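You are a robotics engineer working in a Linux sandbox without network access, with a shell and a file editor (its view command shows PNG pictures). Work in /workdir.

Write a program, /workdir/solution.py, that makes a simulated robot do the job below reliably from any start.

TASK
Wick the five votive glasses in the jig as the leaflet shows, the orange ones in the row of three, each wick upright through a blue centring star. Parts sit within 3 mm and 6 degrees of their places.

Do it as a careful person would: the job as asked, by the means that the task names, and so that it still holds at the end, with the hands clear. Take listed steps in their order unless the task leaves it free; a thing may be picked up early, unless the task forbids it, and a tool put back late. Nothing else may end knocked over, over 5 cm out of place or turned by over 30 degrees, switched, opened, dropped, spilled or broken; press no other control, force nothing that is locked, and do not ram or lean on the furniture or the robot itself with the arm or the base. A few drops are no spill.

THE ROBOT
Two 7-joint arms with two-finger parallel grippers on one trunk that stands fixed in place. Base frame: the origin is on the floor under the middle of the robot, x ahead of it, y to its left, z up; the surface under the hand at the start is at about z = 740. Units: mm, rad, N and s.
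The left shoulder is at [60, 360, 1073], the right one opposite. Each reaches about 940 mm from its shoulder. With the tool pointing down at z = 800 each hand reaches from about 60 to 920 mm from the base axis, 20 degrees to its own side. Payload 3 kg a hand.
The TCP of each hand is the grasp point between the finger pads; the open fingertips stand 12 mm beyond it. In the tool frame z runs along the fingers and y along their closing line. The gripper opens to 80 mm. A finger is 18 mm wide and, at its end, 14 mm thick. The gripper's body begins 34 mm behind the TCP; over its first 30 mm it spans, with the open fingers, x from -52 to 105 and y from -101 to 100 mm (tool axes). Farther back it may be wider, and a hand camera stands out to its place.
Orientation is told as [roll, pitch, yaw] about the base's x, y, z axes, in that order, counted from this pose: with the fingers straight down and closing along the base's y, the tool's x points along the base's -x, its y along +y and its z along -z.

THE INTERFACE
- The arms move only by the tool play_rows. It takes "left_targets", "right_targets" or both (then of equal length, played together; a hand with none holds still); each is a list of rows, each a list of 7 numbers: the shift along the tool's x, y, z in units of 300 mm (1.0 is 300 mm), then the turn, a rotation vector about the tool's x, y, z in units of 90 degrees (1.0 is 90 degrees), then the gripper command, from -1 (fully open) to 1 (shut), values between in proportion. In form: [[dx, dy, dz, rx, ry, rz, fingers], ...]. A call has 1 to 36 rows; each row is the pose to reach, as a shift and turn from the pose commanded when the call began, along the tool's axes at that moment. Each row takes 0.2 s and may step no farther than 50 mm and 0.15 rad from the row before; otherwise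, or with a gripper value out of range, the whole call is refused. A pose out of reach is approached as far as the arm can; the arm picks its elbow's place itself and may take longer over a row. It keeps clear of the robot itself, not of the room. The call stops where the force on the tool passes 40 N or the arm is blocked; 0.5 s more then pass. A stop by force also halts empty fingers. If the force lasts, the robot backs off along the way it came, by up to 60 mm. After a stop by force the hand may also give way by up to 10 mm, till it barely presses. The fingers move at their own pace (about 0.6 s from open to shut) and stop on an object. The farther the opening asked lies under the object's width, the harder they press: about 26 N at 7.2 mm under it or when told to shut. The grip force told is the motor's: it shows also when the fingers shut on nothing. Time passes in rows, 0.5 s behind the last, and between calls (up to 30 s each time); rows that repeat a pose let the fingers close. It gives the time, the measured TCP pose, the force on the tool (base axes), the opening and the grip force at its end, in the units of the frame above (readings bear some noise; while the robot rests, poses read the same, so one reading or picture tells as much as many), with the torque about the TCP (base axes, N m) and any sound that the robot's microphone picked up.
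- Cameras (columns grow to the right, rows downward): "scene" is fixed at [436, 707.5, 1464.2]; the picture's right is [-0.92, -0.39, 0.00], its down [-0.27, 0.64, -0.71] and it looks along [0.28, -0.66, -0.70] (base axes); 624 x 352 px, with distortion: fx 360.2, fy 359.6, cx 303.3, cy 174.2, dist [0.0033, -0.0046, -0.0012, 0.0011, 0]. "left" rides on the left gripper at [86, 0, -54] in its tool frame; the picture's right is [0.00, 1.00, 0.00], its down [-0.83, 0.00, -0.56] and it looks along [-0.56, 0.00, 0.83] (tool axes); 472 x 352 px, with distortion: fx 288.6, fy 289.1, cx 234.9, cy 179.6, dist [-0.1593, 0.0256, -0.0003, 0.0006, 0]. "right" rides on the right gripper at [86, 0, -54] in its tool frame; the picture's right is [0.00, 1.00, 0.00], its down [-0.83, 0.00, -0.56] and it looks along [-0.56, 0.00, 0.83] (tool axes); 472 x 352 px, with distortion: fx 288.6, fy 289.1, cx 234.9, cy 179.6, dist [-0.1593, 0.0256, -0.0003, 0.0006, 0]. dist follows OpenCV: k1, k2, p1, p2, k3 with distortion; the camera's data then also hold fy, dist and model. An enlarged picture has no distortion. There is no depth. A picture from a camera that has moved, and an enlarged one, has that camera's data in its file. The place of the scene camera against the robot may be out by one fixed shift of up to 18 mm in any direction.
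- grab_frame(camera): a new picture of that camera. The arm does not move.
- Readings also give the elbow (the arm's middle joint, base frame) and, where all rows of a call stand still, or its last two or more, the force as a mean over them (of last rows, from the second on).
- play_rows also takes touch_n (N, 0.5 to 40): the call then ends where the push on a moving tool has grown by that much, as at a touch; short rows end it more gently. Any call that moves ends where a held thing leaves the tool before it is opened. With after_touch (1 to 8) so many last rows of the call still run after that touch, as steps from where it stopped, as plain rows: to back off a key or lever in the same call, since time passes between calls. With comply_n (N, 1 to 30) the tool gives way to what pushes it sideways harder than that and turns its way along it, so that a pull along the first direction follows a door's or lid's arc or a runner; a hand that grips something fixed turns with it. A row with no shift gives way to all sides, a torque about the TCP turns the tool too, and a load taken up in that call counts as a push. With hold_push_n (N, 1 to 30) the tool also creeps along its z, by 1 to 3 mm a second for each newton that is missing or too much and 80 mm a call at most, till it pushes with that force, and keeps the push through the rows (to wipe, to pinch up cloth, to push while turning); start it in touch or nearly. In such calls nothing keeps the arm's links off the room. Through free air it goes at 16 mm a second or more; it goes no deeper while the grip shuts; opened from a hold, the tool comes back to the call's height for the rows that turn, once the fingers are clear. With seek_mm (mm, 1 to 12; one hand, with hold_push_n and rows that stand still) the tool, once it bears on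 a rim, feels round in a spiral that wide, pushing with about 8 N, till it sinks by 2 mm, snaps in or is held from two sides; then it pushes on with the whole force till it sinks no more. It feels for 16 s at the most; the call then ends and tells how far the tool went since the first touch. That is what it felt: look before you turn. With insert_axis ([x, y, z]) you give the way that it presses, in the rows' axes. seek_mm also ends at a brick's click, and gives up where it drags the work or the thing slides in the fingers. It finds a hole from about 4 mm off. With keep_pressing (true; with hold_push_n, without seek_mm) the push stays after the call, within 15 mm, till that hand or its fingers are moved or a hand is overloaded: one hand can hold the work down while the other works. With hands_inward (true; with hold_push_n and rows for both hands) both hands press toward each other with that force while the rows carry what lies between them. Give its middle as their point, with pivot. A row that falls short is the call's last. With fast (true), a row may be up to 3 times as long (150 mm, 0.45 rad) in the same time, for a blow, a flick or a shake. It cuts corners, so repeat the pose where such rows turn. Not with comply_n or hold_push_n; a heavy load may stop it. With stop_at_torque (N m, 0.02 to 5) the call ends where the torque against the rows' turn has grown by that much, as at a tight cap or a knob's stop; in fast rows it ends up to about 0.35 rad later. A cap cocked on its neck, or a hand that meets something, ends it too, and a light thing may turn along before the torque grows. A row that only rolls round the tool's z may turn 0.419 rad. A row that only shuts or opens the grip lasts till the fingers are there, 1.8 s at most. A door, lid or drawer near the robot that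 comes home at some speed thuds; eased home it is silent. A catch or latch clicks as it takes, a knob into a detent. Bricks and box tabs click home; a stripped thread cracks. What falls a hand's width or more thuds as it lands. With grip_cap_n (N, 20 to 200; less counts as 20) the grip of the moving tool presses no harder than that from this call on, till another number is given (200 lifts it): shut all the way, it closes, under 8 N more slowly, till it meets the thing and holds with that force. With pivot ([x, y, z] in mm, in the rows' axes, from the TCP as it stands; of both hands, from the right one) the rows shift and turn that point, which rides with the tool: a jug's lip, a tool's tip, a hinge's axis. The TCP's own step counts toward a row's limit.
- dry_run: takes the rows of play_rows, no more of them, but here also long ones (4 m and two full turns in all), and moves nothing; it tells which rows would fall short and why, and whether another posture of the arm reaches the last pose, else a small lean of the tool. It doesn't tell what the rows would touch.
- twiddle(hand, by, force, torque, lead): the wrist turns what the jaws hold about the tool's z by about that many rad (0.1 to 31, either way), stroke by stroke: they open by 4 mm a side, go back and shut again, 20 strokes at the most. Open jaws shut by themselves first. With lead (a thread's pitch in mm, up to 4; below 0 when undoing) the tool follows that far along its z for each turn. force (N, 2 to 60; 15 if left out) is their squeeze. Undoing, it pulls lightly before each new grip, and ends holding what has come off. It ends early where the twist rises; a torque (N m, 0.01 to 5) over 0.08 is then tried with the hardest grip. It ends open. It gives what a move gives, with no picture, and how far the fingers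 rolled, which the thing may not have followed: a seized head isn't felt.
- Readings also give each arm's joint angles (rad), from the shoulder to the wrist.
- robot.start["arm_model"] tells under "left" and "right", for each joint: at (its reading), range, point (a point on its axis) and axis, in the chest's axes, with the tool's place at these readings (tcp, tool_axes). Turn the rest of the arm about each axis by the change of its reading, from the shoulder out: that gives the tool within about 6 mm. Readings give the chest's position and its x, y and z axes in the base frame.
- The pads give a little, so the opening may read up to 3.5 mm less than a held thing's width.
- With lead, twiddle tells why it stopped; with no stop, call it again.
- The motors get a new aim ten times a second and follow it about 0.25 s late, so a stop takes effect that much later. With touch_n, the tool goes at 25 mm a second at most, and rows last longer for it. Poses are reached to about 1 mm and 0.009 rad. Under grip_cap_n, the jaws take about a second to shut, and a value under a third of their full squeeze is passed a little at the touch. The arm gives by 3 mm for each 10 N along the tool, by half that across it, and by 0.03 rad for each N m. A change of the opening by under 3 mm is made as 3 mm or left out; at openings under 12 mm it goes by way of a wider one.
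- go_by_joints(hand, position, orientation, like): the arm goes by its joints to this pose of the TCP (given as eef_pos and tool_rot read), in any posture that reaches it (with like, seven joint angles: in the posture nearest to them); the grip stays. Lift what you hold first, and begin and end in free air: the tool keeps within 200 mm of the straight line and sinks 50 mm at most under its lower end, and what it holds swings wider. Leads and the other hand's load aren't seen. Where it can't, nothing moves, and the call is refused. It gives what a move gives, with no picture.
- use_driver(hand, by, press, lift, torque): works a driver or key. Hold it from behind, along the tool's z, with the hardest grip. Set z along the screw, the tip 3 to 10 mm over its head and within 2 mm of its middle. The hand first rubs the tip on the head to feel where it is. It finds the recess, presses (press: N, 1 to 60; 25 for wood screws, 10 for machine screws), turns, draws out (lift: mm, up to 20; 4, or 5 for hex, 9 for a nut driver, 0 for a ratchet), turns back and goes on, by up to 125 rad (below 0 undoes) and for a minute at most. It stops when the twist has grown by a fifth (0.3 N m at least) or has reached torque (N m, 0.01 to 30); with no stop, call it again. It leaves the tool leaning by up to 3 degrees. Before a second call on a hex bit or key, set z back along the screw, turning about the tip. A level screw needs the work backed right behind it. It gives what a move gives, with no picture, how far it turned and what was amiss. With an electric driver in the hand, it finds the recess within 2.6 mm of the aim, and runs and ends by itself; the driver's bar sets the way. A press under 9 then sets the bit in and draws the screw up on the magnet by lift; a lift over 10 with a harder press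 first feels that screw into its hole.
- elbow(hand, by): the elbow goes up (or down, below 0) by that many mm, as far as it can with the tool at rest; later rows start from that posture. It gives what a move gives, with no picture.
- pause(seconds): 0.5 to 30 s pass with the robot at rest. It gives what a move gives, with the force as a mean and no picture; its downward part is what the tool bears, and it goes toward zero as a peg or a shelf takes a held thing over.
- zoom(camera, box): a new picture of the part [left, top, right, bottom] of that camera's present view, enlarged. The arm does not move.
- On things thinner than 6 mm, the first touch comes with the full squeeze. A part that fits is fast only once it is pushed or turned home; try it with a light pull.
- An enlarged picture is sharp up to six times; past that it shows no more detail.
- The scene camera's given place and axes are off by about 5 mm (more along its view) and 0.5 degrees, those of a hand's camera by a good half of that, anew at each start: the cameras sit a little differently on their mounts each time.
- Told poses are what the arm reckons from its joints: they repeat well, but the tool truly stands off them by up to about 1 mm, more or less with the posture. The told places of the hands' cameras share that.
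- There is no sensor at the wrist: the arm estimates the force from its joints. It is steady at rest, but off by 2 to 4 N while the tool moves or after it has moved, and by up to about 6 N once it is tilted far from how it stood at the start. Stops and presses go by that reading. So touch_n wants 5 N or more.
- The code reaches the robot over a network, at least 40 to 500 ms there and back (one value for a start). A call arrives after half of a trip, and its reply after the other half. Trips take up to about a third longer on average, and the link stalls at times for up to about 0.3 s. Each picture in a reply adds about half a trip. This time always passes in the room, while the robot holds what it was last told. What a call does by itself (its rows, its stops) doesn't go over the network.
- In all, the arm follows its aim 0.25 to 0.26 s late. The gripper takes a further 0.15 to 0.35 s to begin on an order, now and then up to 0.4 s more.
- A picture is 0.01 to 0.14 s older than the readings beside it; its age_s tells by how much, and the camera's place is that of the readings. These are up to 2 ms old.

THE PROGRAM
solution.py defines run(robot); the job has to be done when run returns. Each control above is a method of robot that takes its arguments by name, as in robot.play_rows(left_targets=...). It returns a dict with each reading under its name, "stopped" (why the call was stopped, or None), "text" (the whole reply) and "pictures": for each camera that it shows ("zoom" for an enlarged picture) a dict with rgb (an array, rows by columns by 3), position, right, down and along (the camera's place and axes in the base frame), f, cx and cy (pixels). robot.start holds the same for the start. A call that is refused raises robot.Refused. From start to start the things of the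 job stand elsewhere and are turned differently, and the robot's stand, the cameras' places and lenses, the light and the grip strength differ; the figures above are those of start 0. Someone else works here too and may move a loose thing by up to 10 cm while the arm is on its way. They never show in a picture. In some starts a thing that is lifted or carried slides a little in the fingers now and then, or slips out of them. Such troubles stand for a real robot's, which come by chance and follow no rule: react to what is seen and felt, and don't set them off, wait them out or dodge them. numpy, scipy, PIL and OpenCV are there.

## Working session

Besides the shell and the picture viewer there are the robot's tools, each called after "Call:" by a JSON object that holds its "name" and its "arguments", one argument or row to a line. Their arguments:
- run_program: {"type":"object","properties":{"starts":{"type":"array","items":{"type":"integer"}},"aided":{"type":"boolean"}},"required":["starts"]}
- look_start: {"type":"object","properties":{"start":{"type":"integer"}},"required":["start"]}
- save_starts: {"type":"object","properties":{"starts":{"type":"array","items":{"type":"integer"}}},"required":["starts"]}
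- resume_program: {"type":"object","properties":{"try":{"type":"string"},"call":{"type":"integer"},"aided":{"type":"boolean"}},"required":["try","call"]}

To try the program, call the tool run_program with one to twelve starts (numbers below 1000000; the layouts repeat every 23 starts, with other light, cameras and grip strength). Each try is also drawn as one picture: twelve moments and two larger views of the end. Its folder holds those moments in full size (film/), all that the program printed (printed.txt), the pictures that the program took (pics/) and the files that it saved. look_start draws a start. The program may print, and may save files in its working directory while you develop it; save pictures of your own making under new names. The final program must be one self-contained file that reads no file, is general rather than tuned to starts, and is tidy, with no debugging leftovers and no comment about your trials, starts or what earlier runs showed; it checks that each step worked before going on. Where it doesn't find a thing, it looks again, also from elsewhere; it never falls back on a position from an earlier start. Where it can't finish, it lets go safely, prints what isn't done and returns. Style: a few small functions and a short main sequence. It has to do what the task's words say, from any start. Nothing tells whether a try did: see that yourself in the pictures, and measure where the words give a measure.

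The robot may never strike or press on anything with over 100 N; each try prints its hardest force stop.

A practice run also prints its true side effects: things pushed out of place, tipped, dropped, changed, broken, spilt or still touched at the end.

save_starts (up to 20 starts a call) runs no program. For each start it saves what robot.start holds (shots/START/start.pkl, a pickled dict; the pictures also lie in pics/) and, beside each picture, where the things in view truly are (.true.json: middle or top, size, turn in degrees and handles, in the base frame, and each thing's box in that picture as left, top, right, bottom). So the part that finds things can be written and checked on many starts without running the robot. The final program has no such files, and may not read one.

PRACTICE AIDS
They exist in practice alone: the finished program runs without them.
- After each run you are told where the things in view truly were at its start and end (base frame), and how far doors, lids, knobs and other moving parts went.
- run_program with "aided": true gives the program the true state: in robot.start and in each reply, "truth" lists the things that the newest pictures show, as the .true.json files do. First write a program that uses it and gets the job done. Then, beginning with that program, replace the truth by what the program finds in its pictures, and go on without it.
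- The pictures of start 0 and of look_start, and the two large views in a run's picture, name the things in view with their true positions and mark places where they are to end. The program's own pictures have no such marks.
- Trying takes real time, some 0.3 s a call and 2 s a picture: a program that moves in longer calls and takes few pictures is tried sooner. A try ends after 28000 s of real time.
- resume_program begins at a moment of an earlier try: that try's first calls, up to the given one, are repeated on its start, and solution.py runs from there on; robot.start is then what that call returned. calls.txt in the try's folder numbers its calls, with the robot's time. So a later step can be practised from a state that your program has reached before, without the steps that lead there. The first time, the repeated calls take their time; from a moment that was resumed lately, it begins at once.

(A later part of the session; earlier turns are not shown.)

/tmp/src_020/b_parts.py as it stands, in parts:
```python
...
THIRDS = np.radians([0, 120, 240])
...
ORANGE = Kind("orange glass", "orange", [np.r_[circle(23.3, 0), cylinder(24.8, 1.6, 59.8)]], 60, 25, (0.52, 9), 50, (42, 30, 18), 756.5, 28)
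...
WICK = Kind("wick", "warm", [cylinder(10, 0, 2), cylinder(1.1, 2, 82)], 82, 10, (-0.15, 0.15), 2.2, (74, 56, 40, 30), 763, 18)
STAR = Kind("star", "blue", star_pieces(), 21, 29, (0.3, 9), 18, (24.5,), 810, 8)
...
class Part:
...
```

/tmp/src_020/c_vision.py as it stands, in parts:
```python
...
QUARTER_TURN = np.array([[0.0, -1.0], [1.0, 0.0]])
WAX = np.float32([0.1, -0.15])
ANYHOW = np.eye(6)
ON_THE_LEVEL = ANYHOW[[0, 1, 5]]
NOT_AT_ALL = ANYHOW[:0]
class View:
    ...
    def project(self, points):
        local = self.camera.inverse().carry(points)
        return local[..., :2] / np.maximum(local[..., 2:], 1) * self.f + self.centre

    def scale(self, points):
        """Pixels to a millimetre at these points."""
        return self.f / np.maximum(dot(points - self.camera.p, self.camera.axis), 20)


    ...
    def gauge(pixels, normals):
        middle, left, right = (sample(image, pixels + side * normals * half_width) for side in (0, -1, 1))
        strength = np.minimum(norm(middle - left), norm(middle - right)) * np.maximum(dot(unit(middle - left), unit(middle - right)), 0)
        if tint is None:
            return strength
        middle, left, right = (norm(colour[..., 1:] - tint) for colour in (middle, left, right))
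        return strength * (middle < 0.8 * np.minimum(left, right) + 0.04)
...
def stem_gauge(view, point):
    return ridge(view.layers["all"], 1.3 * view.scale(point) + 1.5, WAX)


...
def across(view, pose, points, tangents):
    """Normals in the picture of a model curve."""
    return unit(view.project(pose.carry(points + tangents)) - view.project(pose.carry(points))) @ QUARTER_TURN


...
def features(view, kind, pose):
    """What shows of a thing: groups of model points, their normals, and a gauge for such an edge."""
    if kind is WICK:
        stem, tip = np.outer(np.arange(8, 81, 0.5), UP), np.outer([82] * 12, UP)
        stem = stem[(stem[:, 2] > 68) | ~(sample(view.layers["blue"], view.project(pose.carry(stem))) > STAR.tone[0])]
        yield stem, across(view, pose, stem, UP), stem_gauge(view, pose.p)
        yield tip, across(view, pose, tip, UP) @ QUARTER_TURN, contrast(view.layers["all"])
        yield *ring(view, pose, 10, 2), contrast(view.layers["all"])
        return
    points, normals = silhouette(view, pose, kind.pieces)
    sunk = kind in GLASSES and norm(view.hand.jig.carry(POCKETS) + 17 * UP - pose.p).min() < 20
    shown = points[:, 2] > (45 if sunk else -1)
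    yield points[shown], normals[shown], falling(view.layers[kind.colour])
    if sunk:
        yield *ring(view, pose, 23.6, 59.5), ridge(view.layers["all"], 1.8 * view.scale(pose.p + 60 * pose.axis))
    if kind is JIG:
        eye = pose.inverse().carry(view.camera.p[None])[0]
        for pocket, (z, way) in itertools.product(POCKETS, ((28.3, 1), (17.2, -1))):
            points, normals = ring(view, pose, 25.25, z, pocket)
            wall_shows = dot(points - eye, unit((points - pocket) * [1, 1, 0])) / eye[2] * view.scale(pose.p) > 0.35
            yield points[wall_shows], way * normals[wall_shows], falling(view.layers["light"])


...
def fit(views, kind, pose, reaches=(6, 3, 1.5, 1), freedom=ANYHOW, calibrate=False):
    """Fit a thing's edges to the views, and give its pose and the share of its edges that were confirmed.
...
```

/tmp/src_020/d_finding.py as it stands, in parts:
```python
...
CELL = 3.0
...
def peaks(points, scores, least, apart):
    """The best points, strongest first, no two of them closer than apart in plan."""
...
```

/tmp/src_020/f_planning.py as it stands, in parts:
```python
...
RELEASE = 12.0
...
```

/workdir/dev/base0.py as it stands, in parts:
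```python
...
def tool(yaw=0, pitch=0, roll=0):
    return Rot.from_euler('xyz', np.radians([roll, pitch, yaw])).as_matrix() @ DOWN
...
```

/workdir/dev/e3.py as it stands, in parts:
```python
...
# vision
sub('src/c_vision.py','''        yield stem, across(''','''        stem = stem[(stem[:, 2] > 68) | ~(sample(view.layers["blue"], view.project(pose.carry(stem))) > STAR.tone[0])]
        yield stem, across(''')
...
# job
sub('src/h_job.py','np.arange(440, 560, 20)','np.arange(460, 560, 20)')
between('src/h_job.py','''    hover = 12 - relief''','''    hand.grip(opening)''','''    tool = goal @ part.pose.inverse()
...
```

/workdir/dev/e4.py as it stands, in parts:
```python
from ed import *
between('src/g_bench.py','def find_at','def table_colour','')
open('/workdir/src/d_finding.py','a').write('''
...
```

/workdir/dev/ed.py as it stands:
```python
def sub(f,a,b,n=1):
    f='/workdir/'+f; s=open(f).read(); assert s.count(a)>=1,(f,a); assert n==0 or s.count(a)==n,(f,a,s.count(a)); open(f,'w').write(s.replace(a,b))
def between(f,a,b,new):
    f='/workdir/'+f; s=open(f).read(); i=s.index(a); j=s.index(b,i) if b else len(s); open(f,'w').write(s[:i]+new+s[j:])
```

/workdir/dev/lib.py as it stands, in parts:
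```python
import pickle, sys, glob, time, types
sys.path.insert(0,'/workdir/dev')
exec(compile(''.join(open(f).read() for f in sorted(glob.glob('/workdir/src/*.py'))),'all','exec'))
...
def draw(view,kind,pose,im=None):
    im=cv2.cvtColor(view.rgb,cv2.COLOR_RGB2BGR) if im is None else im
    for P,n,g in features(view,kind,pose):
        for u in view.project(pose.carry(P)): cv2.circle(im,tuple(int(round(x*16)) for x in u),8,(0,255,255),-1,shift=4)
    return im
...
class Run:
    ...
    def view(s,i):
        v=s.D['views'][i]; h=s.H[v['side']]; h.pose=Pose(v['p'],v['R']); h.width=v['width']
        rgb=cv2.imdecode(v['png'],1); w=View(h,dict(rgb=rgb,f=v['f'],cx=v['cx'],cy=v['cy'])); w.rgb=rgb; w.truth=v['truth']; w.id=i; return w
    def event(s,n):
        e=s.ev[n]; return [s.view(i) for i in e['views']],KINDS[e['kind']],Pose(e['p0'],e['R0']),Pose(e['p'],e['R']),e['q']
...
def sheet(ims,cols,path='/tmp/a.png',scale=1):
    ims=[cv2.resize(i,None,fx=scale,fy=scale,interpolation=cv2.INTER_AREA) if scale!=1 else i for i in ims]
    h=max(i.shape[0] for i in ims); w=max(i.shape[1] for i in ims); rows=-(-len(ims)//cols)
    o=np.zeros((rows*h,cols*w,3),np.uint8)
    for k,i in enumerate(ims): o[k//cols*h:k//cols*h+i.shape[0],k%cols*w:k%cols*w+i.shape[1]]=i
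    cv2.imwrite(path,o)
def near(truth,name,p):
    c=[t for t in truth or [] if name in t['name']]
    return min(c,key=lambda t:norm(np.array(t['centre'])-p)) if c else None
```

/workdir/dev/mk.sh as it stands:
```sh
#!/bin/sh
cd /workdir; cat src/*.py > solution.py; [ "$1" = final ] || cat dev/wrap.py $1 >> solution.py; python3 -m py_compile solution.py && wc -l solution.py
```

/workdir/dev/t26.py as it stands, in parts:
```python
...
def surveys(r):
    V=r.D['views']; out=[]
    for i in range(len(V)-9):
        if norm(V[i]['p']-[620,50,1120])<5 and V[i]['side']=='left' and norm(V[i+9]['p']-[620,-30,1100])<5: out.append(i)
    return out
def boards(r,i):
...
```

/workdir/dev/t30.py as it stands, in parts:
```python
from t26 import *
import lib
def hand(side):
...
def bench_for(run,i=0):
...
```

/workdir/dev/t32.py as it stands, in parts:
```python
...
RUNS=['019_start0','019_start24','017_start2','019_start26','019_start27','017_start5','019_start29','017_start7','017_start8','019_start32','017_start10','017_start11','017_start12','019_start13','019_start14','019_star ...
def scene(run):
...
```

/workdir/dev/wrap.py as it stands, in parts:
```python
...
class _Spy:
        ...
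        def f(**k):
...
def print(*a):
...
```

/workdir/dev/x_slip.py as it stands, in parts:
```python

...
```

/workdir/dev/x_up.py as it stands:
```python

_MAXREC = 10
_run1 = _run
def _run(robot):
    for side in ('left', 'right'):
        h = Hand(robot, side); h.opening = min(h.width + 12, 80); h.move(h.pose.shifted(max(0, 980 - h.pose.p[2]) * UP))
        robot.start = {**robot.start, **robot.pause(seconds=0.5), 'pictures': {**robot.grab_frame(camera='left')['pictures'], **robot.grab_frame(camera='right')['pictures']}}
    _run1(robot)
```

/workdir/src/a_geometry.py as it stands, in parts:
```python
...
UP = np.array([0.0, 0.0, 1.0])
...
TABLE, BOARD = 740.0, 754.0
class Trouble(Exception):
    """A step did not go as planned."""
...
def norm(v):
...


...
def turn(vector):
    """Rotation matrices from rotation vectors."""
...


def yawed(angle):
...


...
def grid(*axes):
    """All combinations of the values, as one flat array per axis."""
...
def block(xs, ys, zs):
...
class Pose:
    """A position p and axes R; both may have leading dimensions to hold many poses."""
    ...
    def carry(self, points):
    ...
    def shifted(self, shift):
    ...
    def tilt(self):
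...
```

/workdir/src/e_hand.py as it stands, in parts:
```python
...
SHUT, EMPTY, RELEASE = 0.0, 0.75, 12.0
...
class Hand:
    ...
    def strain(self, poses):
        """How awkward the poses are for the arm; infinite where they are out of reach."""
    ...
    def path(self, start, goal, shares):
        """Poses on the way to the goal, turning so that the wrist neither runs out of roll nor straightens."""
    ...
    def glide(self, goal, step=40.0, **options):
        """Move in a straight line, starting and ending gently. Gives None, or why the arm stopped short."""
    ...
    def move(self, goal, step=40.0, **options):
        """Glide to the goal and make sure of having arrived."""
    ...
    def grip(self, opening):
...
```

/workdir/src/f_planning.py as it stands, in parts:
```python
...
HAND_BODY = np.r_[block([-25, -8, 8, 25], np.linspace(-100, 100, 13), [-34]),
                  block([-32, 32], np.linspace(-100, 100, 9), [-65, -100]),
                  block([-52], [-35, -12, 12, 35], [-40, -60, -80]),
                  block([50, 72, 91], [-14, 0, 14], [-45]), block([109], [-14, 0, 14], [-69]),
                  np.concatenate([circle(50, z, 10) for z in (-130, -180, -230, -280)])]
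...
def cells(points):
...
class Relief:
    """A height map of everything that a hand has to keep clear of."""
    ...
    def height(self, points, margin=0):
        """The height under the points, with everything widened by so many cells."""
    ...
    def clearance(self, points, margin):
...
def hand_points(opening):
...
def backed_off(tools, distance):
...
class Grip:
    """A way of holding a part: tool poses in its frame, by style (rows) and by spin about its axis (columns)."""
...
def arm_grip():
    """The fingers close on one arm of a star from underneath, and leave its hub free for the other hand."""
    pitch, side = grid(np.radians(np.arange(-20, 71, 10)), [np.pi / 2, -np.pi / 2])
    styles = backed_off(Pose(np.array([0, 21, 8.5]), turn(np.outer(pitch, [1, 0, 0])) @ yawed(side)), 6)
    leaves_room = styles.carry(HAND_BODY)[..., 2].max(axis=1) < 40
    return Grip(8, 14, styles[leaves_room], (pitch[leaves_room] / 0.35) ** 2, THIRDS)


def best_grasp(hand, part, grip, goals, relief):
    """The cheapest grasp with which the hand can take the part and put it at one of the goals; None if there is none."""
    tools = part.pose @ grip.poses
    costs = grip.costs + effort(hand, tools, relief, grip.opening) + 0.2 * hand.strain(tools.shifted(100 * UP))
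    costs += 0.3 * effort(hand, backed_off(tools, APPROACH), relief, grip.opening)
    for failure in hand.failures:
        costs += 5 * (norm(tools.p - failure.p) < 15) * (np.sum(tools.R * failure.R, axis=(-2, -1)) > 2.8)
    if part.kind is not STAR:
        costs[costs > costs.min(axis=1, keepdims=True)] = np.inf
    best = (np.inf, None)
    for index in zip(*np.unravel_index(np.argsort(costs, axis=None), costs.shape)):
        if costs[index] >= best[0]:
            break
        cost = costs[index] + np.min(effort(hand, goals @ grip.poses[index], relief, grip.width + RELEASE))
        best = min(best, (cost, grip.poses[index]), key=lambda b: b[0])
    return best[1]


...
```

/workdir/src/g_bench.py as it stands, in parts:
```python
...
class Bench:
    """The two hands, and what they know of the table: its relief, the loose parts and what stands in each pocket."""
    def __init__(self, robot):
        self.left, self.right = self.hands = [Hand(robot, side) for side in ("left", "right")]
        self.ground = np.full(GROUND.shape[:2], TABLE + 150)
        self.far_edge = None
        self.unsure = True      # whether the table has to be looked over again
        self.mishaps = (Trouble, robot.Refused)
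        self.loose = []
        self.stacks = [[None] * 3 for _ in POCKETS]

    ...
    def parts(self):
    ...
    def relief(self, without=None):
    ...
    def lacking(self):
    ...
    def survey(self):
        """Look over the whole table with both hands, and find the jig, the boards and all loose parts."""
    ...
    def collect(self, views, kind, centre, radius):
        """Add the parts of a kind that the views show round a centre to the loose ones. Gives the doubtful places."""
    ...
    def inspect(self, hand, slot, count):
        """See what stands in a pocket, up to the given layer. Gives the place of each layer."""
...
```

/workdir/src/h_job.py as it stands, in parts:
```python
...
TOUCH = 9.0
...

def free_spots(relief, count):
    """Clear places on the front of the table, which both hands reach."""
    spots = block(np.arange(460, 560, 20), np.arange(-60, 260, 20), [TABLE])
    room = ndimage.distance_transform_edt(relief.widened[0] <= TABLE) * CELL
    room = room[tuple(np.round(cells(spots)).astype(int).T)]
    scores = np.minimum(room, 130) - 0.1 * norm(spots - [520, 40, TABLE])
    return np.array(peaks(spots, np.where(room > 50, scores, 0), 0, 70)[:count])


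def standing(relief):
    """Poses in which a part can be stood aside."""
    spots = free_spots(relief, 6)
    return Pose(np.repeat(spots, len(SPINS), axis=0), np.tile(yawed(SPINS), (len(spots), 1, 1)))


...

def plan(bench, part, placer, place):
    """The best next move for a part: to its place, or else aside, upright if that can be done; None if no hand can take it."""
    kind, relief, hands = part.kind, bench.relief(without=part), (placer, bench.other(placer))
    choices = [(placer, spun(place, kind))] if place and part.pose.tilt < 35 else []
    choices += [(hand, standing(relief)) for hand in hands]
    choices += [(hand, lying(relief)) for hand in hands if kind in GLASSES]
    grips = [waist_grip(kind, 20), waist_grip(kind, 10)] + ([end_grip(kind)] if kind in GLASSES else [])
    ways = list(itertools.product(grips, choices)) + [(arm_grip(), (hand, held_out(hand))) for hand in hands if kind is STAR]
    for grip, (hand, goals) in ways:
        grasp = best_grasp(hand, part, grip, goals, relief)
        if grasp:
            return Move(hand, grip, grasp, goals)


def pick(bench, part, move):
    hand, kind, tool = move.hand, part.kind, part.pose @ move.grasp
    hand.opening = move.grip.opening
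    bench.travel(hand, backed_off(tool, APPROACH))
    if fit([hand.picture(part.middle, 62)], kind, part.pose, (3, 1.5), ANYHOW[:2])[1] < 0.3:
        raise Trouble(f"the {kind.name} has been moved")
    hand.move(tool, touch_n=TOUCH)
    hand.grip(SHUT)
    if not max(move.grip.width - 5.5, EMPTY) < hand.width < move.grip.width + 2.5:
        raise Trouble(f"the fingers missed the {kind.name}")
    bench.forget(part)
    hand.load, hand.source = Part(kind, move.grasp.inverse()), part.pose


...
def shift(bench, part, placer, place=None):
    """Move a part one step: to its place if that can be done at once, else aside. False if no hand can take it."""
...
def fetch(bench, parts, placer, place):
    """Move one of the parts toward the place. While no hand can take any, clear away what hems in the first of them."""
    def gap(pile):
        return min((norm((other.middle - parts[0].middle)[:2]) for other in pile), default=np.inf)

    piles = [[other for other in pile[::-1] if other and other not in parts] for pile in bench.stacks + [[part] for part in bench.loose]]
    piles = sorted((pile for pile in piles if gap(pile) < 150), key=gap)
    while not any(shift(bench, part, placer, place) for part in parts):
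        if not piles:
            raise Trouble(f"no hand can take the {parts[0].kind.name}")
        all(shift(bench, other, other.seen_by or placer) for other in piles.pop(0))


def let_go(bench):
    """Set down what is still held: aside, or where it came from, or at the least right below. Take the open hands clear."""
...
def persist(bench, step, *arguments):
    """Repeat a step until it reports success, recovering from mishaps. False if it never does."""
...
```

```bash
cd /workdir; python3 - <<'E'
import sys; sys.path.insert(0,'/workdir/dev')
from ed import *
sub('src/c_vision.py','''        yield stem, across(view, pose, stem, UP), stem_gauge(view, pose.p)
''','''        yield stem, across(view, pose, stem, UP), lambda *line: stem_gauge(view, pose.p)(*line) - WOOD_GRAIN
''')
sub('src/c_vision.py','''WAX = np.float32([0.1, -0.15])
''','''WAX = np.float32([0.1, -0.15])
WOOD_GRAIN = 0.08
''')
between('src/h_job.py','def free_spots(','def standing(','''def free_spots(relief, count):
    """Clear, level places: on the front of the table, which both hands reach, or failing that anywhere."""
    heights, spots = relief.widened[0], block(np.arange(440, 780, 20), np.arange(-300, 500, 20), [0])
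    room = ndimage.distance_transform_edt((ndimage.morphological_gradient(heights, 3) == 0) & (heights <= BOARD)) * CELL
    room, spots[:, 2] = room[tuple(np.round(cells(spots)).astype(int).T)], relief.height(spots)
    handy = (room > 45) & (abs(spots[:, 0] - 500) < 50) & (abs(spots[:, 1] - 90) < 160)
    scores = np.minimum(room, 130) + 100 - 0.1 * norm(spots - [520, 40, TABLE])
    return np.reshape(peaks(spots, scores * (handy if handy.any() else room > 45), 0, 70)[:count], (-1, 3))


''')
sub('src/f_planning.py','grip.width + RELEASE))\n','grip.width + RELEASE), initial=np.inf)\n')
sub('src/h_job.py','''    while not any(shift(bench, part, placer, place) for part in parts):
        if not piles:
            raise Trouble(f"no hand can take the {parts[0].kind.name}")
''','''    while not any(shift(bench, part, placer, place) for part in parts):
        if not piles:
            raise Trouble(f"no hand can take the {parts[0].kind.name}")
        place = None
''')
sub('src/g_bench.py','self.mishaps = (Trouble, robot.Refused)','self.mishaps = (Trouble, robot.Refused, ValueError)')
E
cd dev; cat > t37.py <<'E'
from lib import *
import lib
for run in sys.argv[1:]:
    r=Run(run); out={}
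    for n,e in enumerate(r.ev):
        p=Pose(e['p'],e['R'])
        if e['kind']=='wick' and e['q']>0.4 and len(e['views'])>1:
            mid=p.p+41*p.axis; T=[t for i in e['views'] for t in r.D['views'][i]['truth'] or []]; t=near(T,'votive wick',mid); ok=bool(t and norm(t['centre']-mid)<6)
            cat=('true' if ok else 'false',e['fn'],'S' if len(e['views'])>3 else 'c','lie' if p.tilt>45 else 'up')
            if len(out.setdefault(cat,[]))>=14: continue
            V,k,p0,p,q=r.event(n); qs=[]
            for g in (0,0.08):
                lib.WOOD_GRAIN=g; qs.append(fit(V,WICK,p,(1,),NOT_AT_ALL)[1])
            out[cat].append(qs)
    for c,v in sorted(out.items()):
        v=np.array(v); f=np.min if c[0]=='true' else np.max; print(run[4:],*c,len(v),'median',np.median(v,0),'worst',f(v,0))
E
python3 t37.py 023_start63 022_start71 022_start62 020_start17 020_start55 | grep -v "false.* up"
```

```text
start63 false recognise c lie 4 median [0.66 0.  ] worst [0.82 0.41]
start63 true fit c up 9 median [0.83 0.83] worst [0.45 0.44]
start63 true recognise S up 2 median [0.63 0.61] worst [0.62 0.6 ]
start63 true recognise c up 14 median [0.67 0.67] worst [0.55 0.52]
start71 false recognise S lie 8 median [0.47 0.41] worst [0.56 0.47]
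start71 false recognise c lie 4 median [0.46 0.46] worst [0.47 0.47]
start71 true fit c up 14 median [0.87 0.87] worst [0.55 0.52]
start71 true recognise S lie 14 median [0.62 0.51] worst [0.47 0.46]
start71 true recognise S up 14 median [0.71 0.64] worst [0.63 0.52]
start71 true recognise c lie 14 median [0.76 0.75] worst [0.64 0.64]
start71 true recognise c up 14 median [0.85 0.84] worst [0.7  0.68]
start62 false recognise S lie 14 median [0.52 0.23] worst [0.61 0.6 ]
start62 true fit c up 14 median [0.76 0.76] worst [0.61 0.6 ]
start62 true recognise S lie 3 median [0.73 0.71] worst [0.58 0.57]
start62 true recognise S up 14 median [0.69 0.62] worst [0.57 0.51]
start62 true recognise c lie 1 median [0.94 0.94] worst [0.94 0.94]
start62 true recognise c up 14 median [0.88 0.86] worst [0.68 0.62]
start17 true fit c up 14 median [0.8 0.8] worst [0.69 0.69]
start17 true recognise S up 5 median [0.64 0.57] worst [0.59 0.54]
start17 true recognise c up 9 median [0.76 0.73] worst [0.72 0.66]
start55 false recognise S lie 2 median [0.53 0.41] worst [0.55 0.43]
start55 true fit c up 14 median [0.82 0.81] worst [0.71 0.7 ]
start55 true recognise S up 10 median [0.67 0.63] worst [0.59 0.5 ]
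start55 true recognise c up 5 median [0.88 0.83] worst [0.74 0.73]
```

```bash
cd /workdir; python3 - <<'E'
import sys; sys.path.insert(0,'/workdir/dev')
from ed import *
sub('src/c_vision.py','''        yield stem, across(view, pose, stem, UP), lambda *line: stem_gauge(view, pose.p)(*line) - WOOD_GRAIN
''','''        gauge, wood_grain = stem_gauge(view, pose.p), np.interp(view.scale(pose.p), [0.7, 1.3], [0.02, 0.08])
        yield stem, across(view, pose, stem, UP), lambda pixels, normals: gauge(pixels, normals) - wood_grain
''')
sub('src/c_vision.py','''WOOD_GRAIN = 0.08
''','')
E
cd dev; python3 t37.py 023_start63 020_start17 | grep -v "false.* up" | cut -c1-80; cat > /tmp/t.py <<'E'
import sys; sys.path.insert(0,'/workdir/dev')
from t32 import *
b=scene('022_start63')
for k in range(6):
    s=free_spots(b.relief(),6); print(s.tolist()); b.loose.append(Part(ORANGE,Pose(s[0],np.eye(3))))
for run in RUNS: print(run[9:],len(free_spots(scene(run).relief(),6)),end='; ')
E
python3 /tmp/t.py; cd ..; dev/mk.sh dev/x_up.py
```

```text
start63 false recognise c lie 4 median [0.15 0.15] worst [0.41 0.41]
start63 true fit c up 9 median [0.83 0.83] worst [0.44 0.44]
start63 true recognise S up 2 median [0.63 0.63] worst [0.61 0.61]
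start63 true recognise c up 14 median [0.67 0.67] worst [0.52 0.52]
start17 true fit c up 14 median [0.8 0.8] worst [0.69 0.69]
start17 true recognise S up 5 median [0.62 0.62] worst [0.59 0.59]
start17 true recognise c up 9 median [0.74 0.74] worst [0.66 0.66]
[[460.0, -40.0, 740.0], [460.0, 240.0, 740.0]]
[[460.0, 240.0, 740.0]]
[[440.0, -160.0, 740.0], [440.0, -240.0, 740.0], [440.0, 340.0, 740.0], [440.0, 420.0, 740.0], [660.0, 360.0, 754.0], [580.0, 380.0, 754.0]]
[[440.0, -280.0, 740.0], [440.0, 340.0, 740.0], [440.0, 420.0, 740.0], [660.0, 360.0, 754.0], [580.0, 380.0, 754.0]]
[[440.0, 340.0, 740.0], [440.0, 420.0, 740.0], [660.0, 360.0, 754.0], [580.0, 380.0, 754.0]]
[[440.0, 460.0, 740.0], [660.0, 360.0, 754.0], [580.0, 380.0, 754.0]]
0 6; 24 3; 2 3; 26 4; 27 4; 5 6; 29 5; 7 6; 8 3; 32 4; 10 4; 11 6; 12 3; 13 1; 14 6; 15 4; 16 5; 1291 solution.py
```

Call:
{"name": "resume_program", "arguments": {
  "try": "022_start63",
  "call": 1247,
  "aided": true
}}

```text
start 63: the program ran to its end; ended at 4608 s after 1489 calls; force stops 0; side effects: none; picture: runs/024_start63/film.png
truly, at the start (base frame, mm): wicking jig middle [622.0, 106.0, 755.0], turned 0.0 degrees; votive glass middle [633.0, 449.0, 784.0], turned -131.0 degrees; votive wick middle [758.0, -83.0, 792.0], turned 90.0 degrees; wick centring star middle [673.0, -100.0, 764.0], turned -90.0 degrees; votive glass middle [734.0, 470.0, 784.0], turned 83.0 degrees; votive wick middle [758.0, -129.0, 792.0], turned 90.0 degrees; wick centring star middle [674.0, -175.0, 765.0], turned -90.0 degrees; votive glass middle [757.0, 340.0, 784.0], turned -134.0 degrees; votive wick middle [758.0, -175.0, 792.0], turned 90.0 degrees; wick centring star middle [681.0, -251.0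, 764.0], turned 99.0 degrees; votive glass middle [643.0, 549.0, 777.0], turned -31.0 degrees; votive wick middle [758.0, -221.0, 792.0], turned 90.0 degrees; wick centring star middle [577.0, -114.0, 764.0], turned -59.0 degrees; votive glass middle [537.0, 307.0, 784.0], turned -22.0 degrees; votive wick middle [758.0, -267.0, 792.0], turned 90.0 degrees; wick centring star middle [596.0, -248.0, 764.0], turned -86.0 degrees
truly, at the end (base frame, mm): wicking jig middle [622.0, 106.0, 755.0], turned 0.0 degrees; votive glass middle [528.0, 143.0, 786.0], turned -148.0 degrees; votive wick middle [460.0, -41.0, 781.0], turned 130.0 degrees; wick centring star middle [716.0, 148.0, 820.0], turned 0.0 degrees; votive glass middle [622.0, 143.0, 786.0], turned 57.0 degrees; votive wick middle [622.0, 143.0, 803.0], turned 85.0 degrees; wick centring star middle [622.0, 149.0, 820.0], turned -1.0 degrees; votive glass middle [716.0, 141.0, 786.0], turned 165.0 degrees; votive wick middle [716.0, 142.0, 803.0], turned 60.0 degrees; wick centring star middle [663.0, 64.0, 820.0], turned 120.0 degrees; votive glass middle [720.0, -120.0, 784.0], turned -53.0 degrees; votive wick middle [667.0, 66.0, 803.0], turned 96.0 degrees; wick centring star middle [528.0, 150.0, 820.0], turned 0.0 degrees; votive glass middle [668.0, 66.0, 786.0], turned -155.0 degrees; votive wick middle [527.0, 143.0, 803.0], turned 102.0 degrees; wick centring star middle [599.0, -35.0, 751.0], turned 125.0 degrees
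```

```bash
cd /workdir; grep "PICK\|PRINT\|LOOSE\|HAND_OVER\|ADVANCE slot [34] count 3" runs/024_start63/log.txt | sed -e 's/  */ /g' -e 's/ax\[[^]]*\] //g' -e 's/ tool.*//' -e 's/ [0-9]*s\]/]/' | cut -c1-110 | head -50; grep -c SEARCH runs/024_start63/log.txt
```

```text
[483] LOOSE o[716 141 786]/2 o[529 142 786]/2 g[669 67 787]/1 g[575 67 787]/2 w[575 66 802]/0 w[669 67 803]/0 
[558] ADVANCE slot 3 count 3
[564] PICK right wick 2/22 [574.5 67.5 763. ] yaw-0.3
[575] PICK right green glass 50/70 [573.9 67.5 755.1] yaw-0.3
[600] PICK right star 18/38 [604.3 -50.3 751.3] yaw85.9
[610] ADVANCE slot 3 count 3
[623] PICK right green glass 50/70 [460.8 -39.8 739.2] yaw-144.2
[634] ADVANCE slot 3 count 3
[648] PICK right wick 2/22 [458.8 240.3 739.4] yaw150.4
[659] ADVANCE slot 3 count 3
[673] PICK right star 18/38 [ 640. -177.6 753.5] yaw143.8
[684] ADVANCE slot 3 count 3
[689] ADVANCE slot 4 count 3
[694] PRINT no star was found
[720] LOOSE s[595 -38 753]/172
[720] ADVANCE slot 4 count 3
[725] PICK right star 18/38 [573.1 66.6 809.4] yaw0.2
[735] PICK right wick 2/22 [572.4 66.1 763. ] yaw-0.3
[746] PICK right green glass 50/70 [573.5 66.6 755.4] yaw-0.3
[758] PICK right wick 2/22 [668.2 67.7 763. ] yaw-0.3
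[771] PICK right green glass 50/70 [668.7 66.9 755.7] yaw-0.3
[782] PRINT no hand can take the star
[806] LOOSE g[ 640 -179 785]/1 g[ 720 -120 784]/1 w[460 -38 779]/0 w[ 441 -139 779]/1 s[460 238 749]/2 s[595 -
[806] ADVANCE slot 4 count 3
[820] PICK right green glass 50/70 [ 639.6 -179.6 753.2] yaw132.3
[831] ADVANCE slot 4 count 3
[842] PICK right wick 2/22 [ 439.9 -140.4 739.1] yaw-135.8
[854] ADVANCE slot 4 count 3
[870] PICK right star 18/38 [458.9 238.8 738.4] yaw106.2
[880] ADVANCE slot 4 count 3
[898] ADVANCE slot 3 count 3
[913] PICK right green glass 50/70 [ 719.6 -120.9 753.4] yaw169.2
[916] PRINT the green glass has been moved
[943] LOOSE g[ 667 -138 784]/1 w[461 -38 780]/0 s[596 -38 753]/171
[943] ADVANCE slot 3 count 3
[958] PICK right green glass 50/70 [ 666.2 -138.1 753.3] yaw163.7
[969] ADVANCE slot 3 count 3
[984] PICK right wick 2/22 [459.4 -37.9 738.7] yaw148.9
[995] ADVANCE slot 3 count 3
[1000] PICK right wick 2/22 [573.1 67. 763. ] yaw-0.3
[1011] PICK right green glass 50/70 [573.6 67.2 755.4] yaw-0.3
[1025] PICK right star 18/38 [667.6 67.1 809. ] yaw1.3
[1037] PICK right wick 2/22 [667.3 67.4 763. ] yaw-0.3
[1049] PICK right green glass 50/70 [667.9 66.9 755.6] yaw-0.3
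[1061] PRINT no hand can take the star
[1087] LOOSE g[460 -39 771]/1 g[ 440 -159 770]/1 w[461 239 779]/0 w[ 598 -199 795]/1 s[595 -38 752]/173 s[ 700
[1087] ADVANCE slot 3 count 3
[1100] PICK right green glass 50/70 [ 440.7 -161. 739.4] yaw148.6
[1111] ADVANCE slot 3 count 3
[1125] PICK right wick 2/22 [459.8 238.9 739. ] yaw145.0
45
```

```bash
cd /workdir/dev; cat > t38.py <<'E'
from t32 import *
r=Run('024_start63'); i=surveys(r)[0]; r,b=bench_for('024_start63',i)
e=[e for e in r.ev if e['kind']=='star' and e['fn']=='recognise' and norm(e['p']-[596,-38,763])<8 and Pose(e['p'],e['R']).tilt>150 and e['q']>.45][-1]
part=Part(STAR,Pose(e['p'],e['R'])); print(e['q'],part.pose.p,part.pose.axis, boards(r,i)[0].p)
rel=b.relief(); g=arm_grip(); T=part.pose@g.poses
pts=T.carry(hand_points(g.opening)); n=len(HAND_BODY)
print('tips',part.pose.carry(np.array([[0,21,8.5]])@np.swapaxes(yawed(THIRDS),1,2))[:,0])
print('phi',g.poses.tilt[:,0].round())
print('body',rel.clearance(pts[...,:n,:],1).T.round()); print('fing',rel.clearance(pts[...,n:,:],1).T.round()); print(b.right.strain(T).T.round(1))
V=[r.view(j) for j in e['views']]; ims=[]
for v in V[:3]:
    u=v.project(part.pose.p[None])[0].astype(int); ims.append(cv2.resize(draw(v,STAR,part.pose)[max(u[1]-60,0):u[1]+60,max(u[0]-80,0):u[0]+80],(400,300)))
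sheet(ims,3)
E
python3 t38.py
```

```text
0.5288888888888889 [595.07 -36.44 763.43] [ 0.03 -0.16 -0.99] [ 658.31 -174.25  740.  ]
tips [[597.01 -58.47 758.52]
 [576.37 -29.03 753.  ]
 [612.61 -25.98 753.64]]
phi [20. 20. 10. 10.  0.  0. 10. 10. 20. 20. 30. 30. 40. 40. 50. 60.]
body [[ 21. -12.  44.   6.  44.  24.  43.  40.  38.  38.  20.  29.   2.  17.   5.  -7.]
 [  2.   2.   8.   8.   7.   7.   1.   1. -12.  -5. -30. -14. -20. -26. -38. -50.]
 [ -0.  -0.   5.   5.   7.   7.   1.   1.  -9.  -5. -27. -12. -44. -24. -36. -48.]]
fing [[-6. -6. -5. -5. -3. -3. -2. -2. -3. -3. -5. -5. -6. -6. -6. -7.]
 [-6. -6. -4. -4. -4. -4. -3. -3. -3. -3. -8. -8. -8. -8. -8. -8.]
 [-5. -5. -3. -3. -2. -2. -0. -0.  1.  1. -0. -0. -1. -1. -1. -1.]]
[[0.  inf 0.  inf 0.  inf 0.1 inf 0.4 1.6 0.3 0.4 0.1 0.1 0.3 0.5]
 [0.1 0.1 0.1 0.1 0.2 0.  0.8 0.  2.2 0.  inf 0.1 inf 0.3 0.6 0.9]
 [inf inf 0.6 0.4 0.5 0.  0.6 0.  0.9 0.2 2.3 1.6 inf inf inf inf]]
```

View /tmp/a.png

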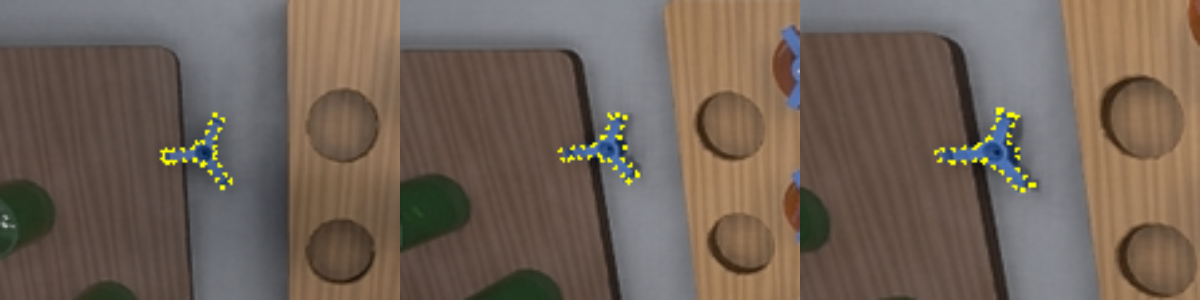

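```bash
cd /workdir; python3 - <<'E'
import sys; sys.path.insert(0,'/workdir/dev')
from ed import *
between('src/f_planning.py','    pitch, side = grid(','def best_grasp','''    pitch, side, back = grid(np.radians(np.arange(-20, 71, 10)), [np.pi / 2, -np.pi / 2], [6, 9, 12])
    styles = backed_off(Pose(np.array([0, 21, 8.5]), turn(np.outer(pitch, [1, 0, 0])) @ yawed(side)), back[:, None])
    leaves_room = styles.carry(HAND_BODY)[..., 2].max(axis=1) < 40
    return Grip(8, 12, styles[leaves_room], ((pitch / 0.35) ** 2 + (back / 6) ** 2)[leaves_room], THIRDS)


''')
sub('src/h_job.py','''def plan(bench, part, placer, place):''','''def plan(bench, part, placer, place, relief=None):''')
sub('src/h_job.py','''part.kind, bench.relief(without=part), (placer''','''part.kind, relief or bench.relief(without=part), (placer''')
sub('src/h_job.py','''        if not piles:
''','''        if not (piles and plan(bench, parts[0], placer, None, Relief(bench.ground))):
''')
sub('src/h_job.py','''    hand.move(tool, touch_n=TOUCH)
    hand.grip(SHUT)
''','''    hand.glide(tool, touch_n=TOUCH)
    if norm(hand.pose.p - tool.p) > 4:
        raise Trouble(f"something is in the way of the {kind.name}")
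    hand.grip(SHUT)
''')
E
cd dev; python3 t38.py | tail -7 | cut -c1-150 | head -4; cd ..; cat > dev/x_flip2.py <<'E'

def _run(robot):
    bench = Bench(robot)
    for h in bench.hands: h.opening = 80; h.move(h.pose.shifted(max(0, 980 - h.pose.p[2]) * UP))
    bench.search = lambda kind, views: bench.collect(views, kind, bench.left.jig.p, 650)
    bench.survey()
    for slot in (0, 1, 2, 3, 4): bench.inspect(bench.left if slot < 3 else bench.right, slot, 3)
    for slot in (3, 4, 3, 4): persist(bench, advance, slot, 3)
    let_go(bench); print(bench.lacking())
E
dev/mk.sh dev/x_flip2.py
```

```text
    2.  -5.  -0.   2.  -5.  -1. -12. -11.  -1. -18. -17. -23.]]
[[0.  0.  0.  inf inf inf 0.  0.  0.  inf inf inf 0.  0.  0.  inf inf inf 0.1 0.1 0.1 inf inf inf 0.4 0.4 0.3 1.6 1.6 1.6 0.3 0.2 0.2 0.4 0.4 0.4 0.1 
  0.5 0.5 0.7]
 [0.1 0.1 0.1 0.1 0.1 0.1 0.1 0.1 0.1 0.1 0.1 0.1 0.2 0.2 0.2 0.  0.  0.  0.8 0.8 0.8 0.  0.  0.  2.2 2.2 2.2 0.  0.  0.  inf inf inf 0.1 0.1 0.1 inf 
1294 solution.py
```

Call:
{"name": "resume_program", "arguments": {
  "try": "022_start63",
  "call": 1247,
  "aided": true
}}

```text
start 63: the program ran to its end; ended at 2561 s after 264 calls; force stops 0; side effects: none; picture: runs/025_start63/film.png
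truly, at the start (base frame, mm): wicking jig middle [622.0, 106.0, 755.0], turned 0.0 degrees; votive glass middle [633.0, 449.0, 784.0], turned -131.0 degrees; votive wick middle [758.0, -83.0, 792.0], turned 90.0 degrees; wick centring star middle [673.0, -100.0, 764.0], turned -90.0 degrees; votive glass middle [734.0, 470.0, 784.0], turned 83.0 degrees; votive wick middle [758.0, -129.0, 792.0], turned 90.0 degrees; wick centring star middle [674.0, -175.0, 765.0], turned -90.0 degrees; votive glass middle [757.0, 340.0, 784.0], turned -134.0 degrees; votive wick middle [758.0, -175.0, 792.0], turned 90.0 degrees; wick centring star middle [681.0, -251.0, 764.0], turned 99.0 degrees; votive glass middle [643.0, 549.0, 777.0], turned -31.0 degrees; votive wick middle [758.0, -221.0, 792.0], turned 90.0 degrees; wick centring star middle [577.0, -114.0, 764.0], turned -59.0 degrees; votive glass middle [537.0, 307.0, 784.0], turned -22.0 degrees; votive wick middle [758.0, -267.0, 792.0], turned 90.0 degrees; wick centring star middle [596.0, -248.0, 764.0], turned -86.0 degrees
truly, at the end (base frame, mm): wicking jig middle [622.0, 106.0, 755.0], turned 0.0 degrees; votive glass middle [528.0, 143.0, 786.0], turned -148.0 degrees; votive wick middle [574.0, 67.0, 803.0], turned 111.0 degrees; wick centring star middle [716.0, 148.0, 820.0], turned 1.0 degrees; votive glass middle [623.0, 143.0, 786.0], turned 57.0 degrees; votive wick middle [622.0, 143.0, 803.0], turned 85.0 degrees; wick centring star middle [623.0, 149.0, 820.0], turned -1.0 degrees; votive glass middle [717.0, 141.0, 786.0], turned 165.0 degrees; votive wick middle [717.0, 142.0, 803.0], turned 60.0 degrees; wick centring star middle [569.0, 64.0, 820.0], turned 121.0 degrees; votive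 glass middle [669.0, 66.0, 786.0], turned -18.0 degrees; votive wick middle [669.0, 67.0, 803.0], turned 99.0 degrees; wick centring star middle [528.0, 150.0, 820.0], turned 0.0 degrees; votive glass middle [574.0, 67.0, 786.0], turned -59.0 degrees; votive wick middle [528.0, 143.0, 803.0], turned 102.0 degrees; wick centring star middle [664.0, 64.0, 820.0], turned 120.0 degrees
```

```bash
cd /workdir; dev/sd 025_start63 120; dev/mk.sh dev/x_slip.py
```

```text
[52] L n=3
[86] no star was found
[111] L n=1 s[598 -37 752]/171
[148] no star was found
[172] L n=1 s[594 -35 752]/171
[193] HAND_OVER right
[261] ['orange glass in pocket 1']
[261] END cpu 60 min elbow -353.9
1308 solution.py
```

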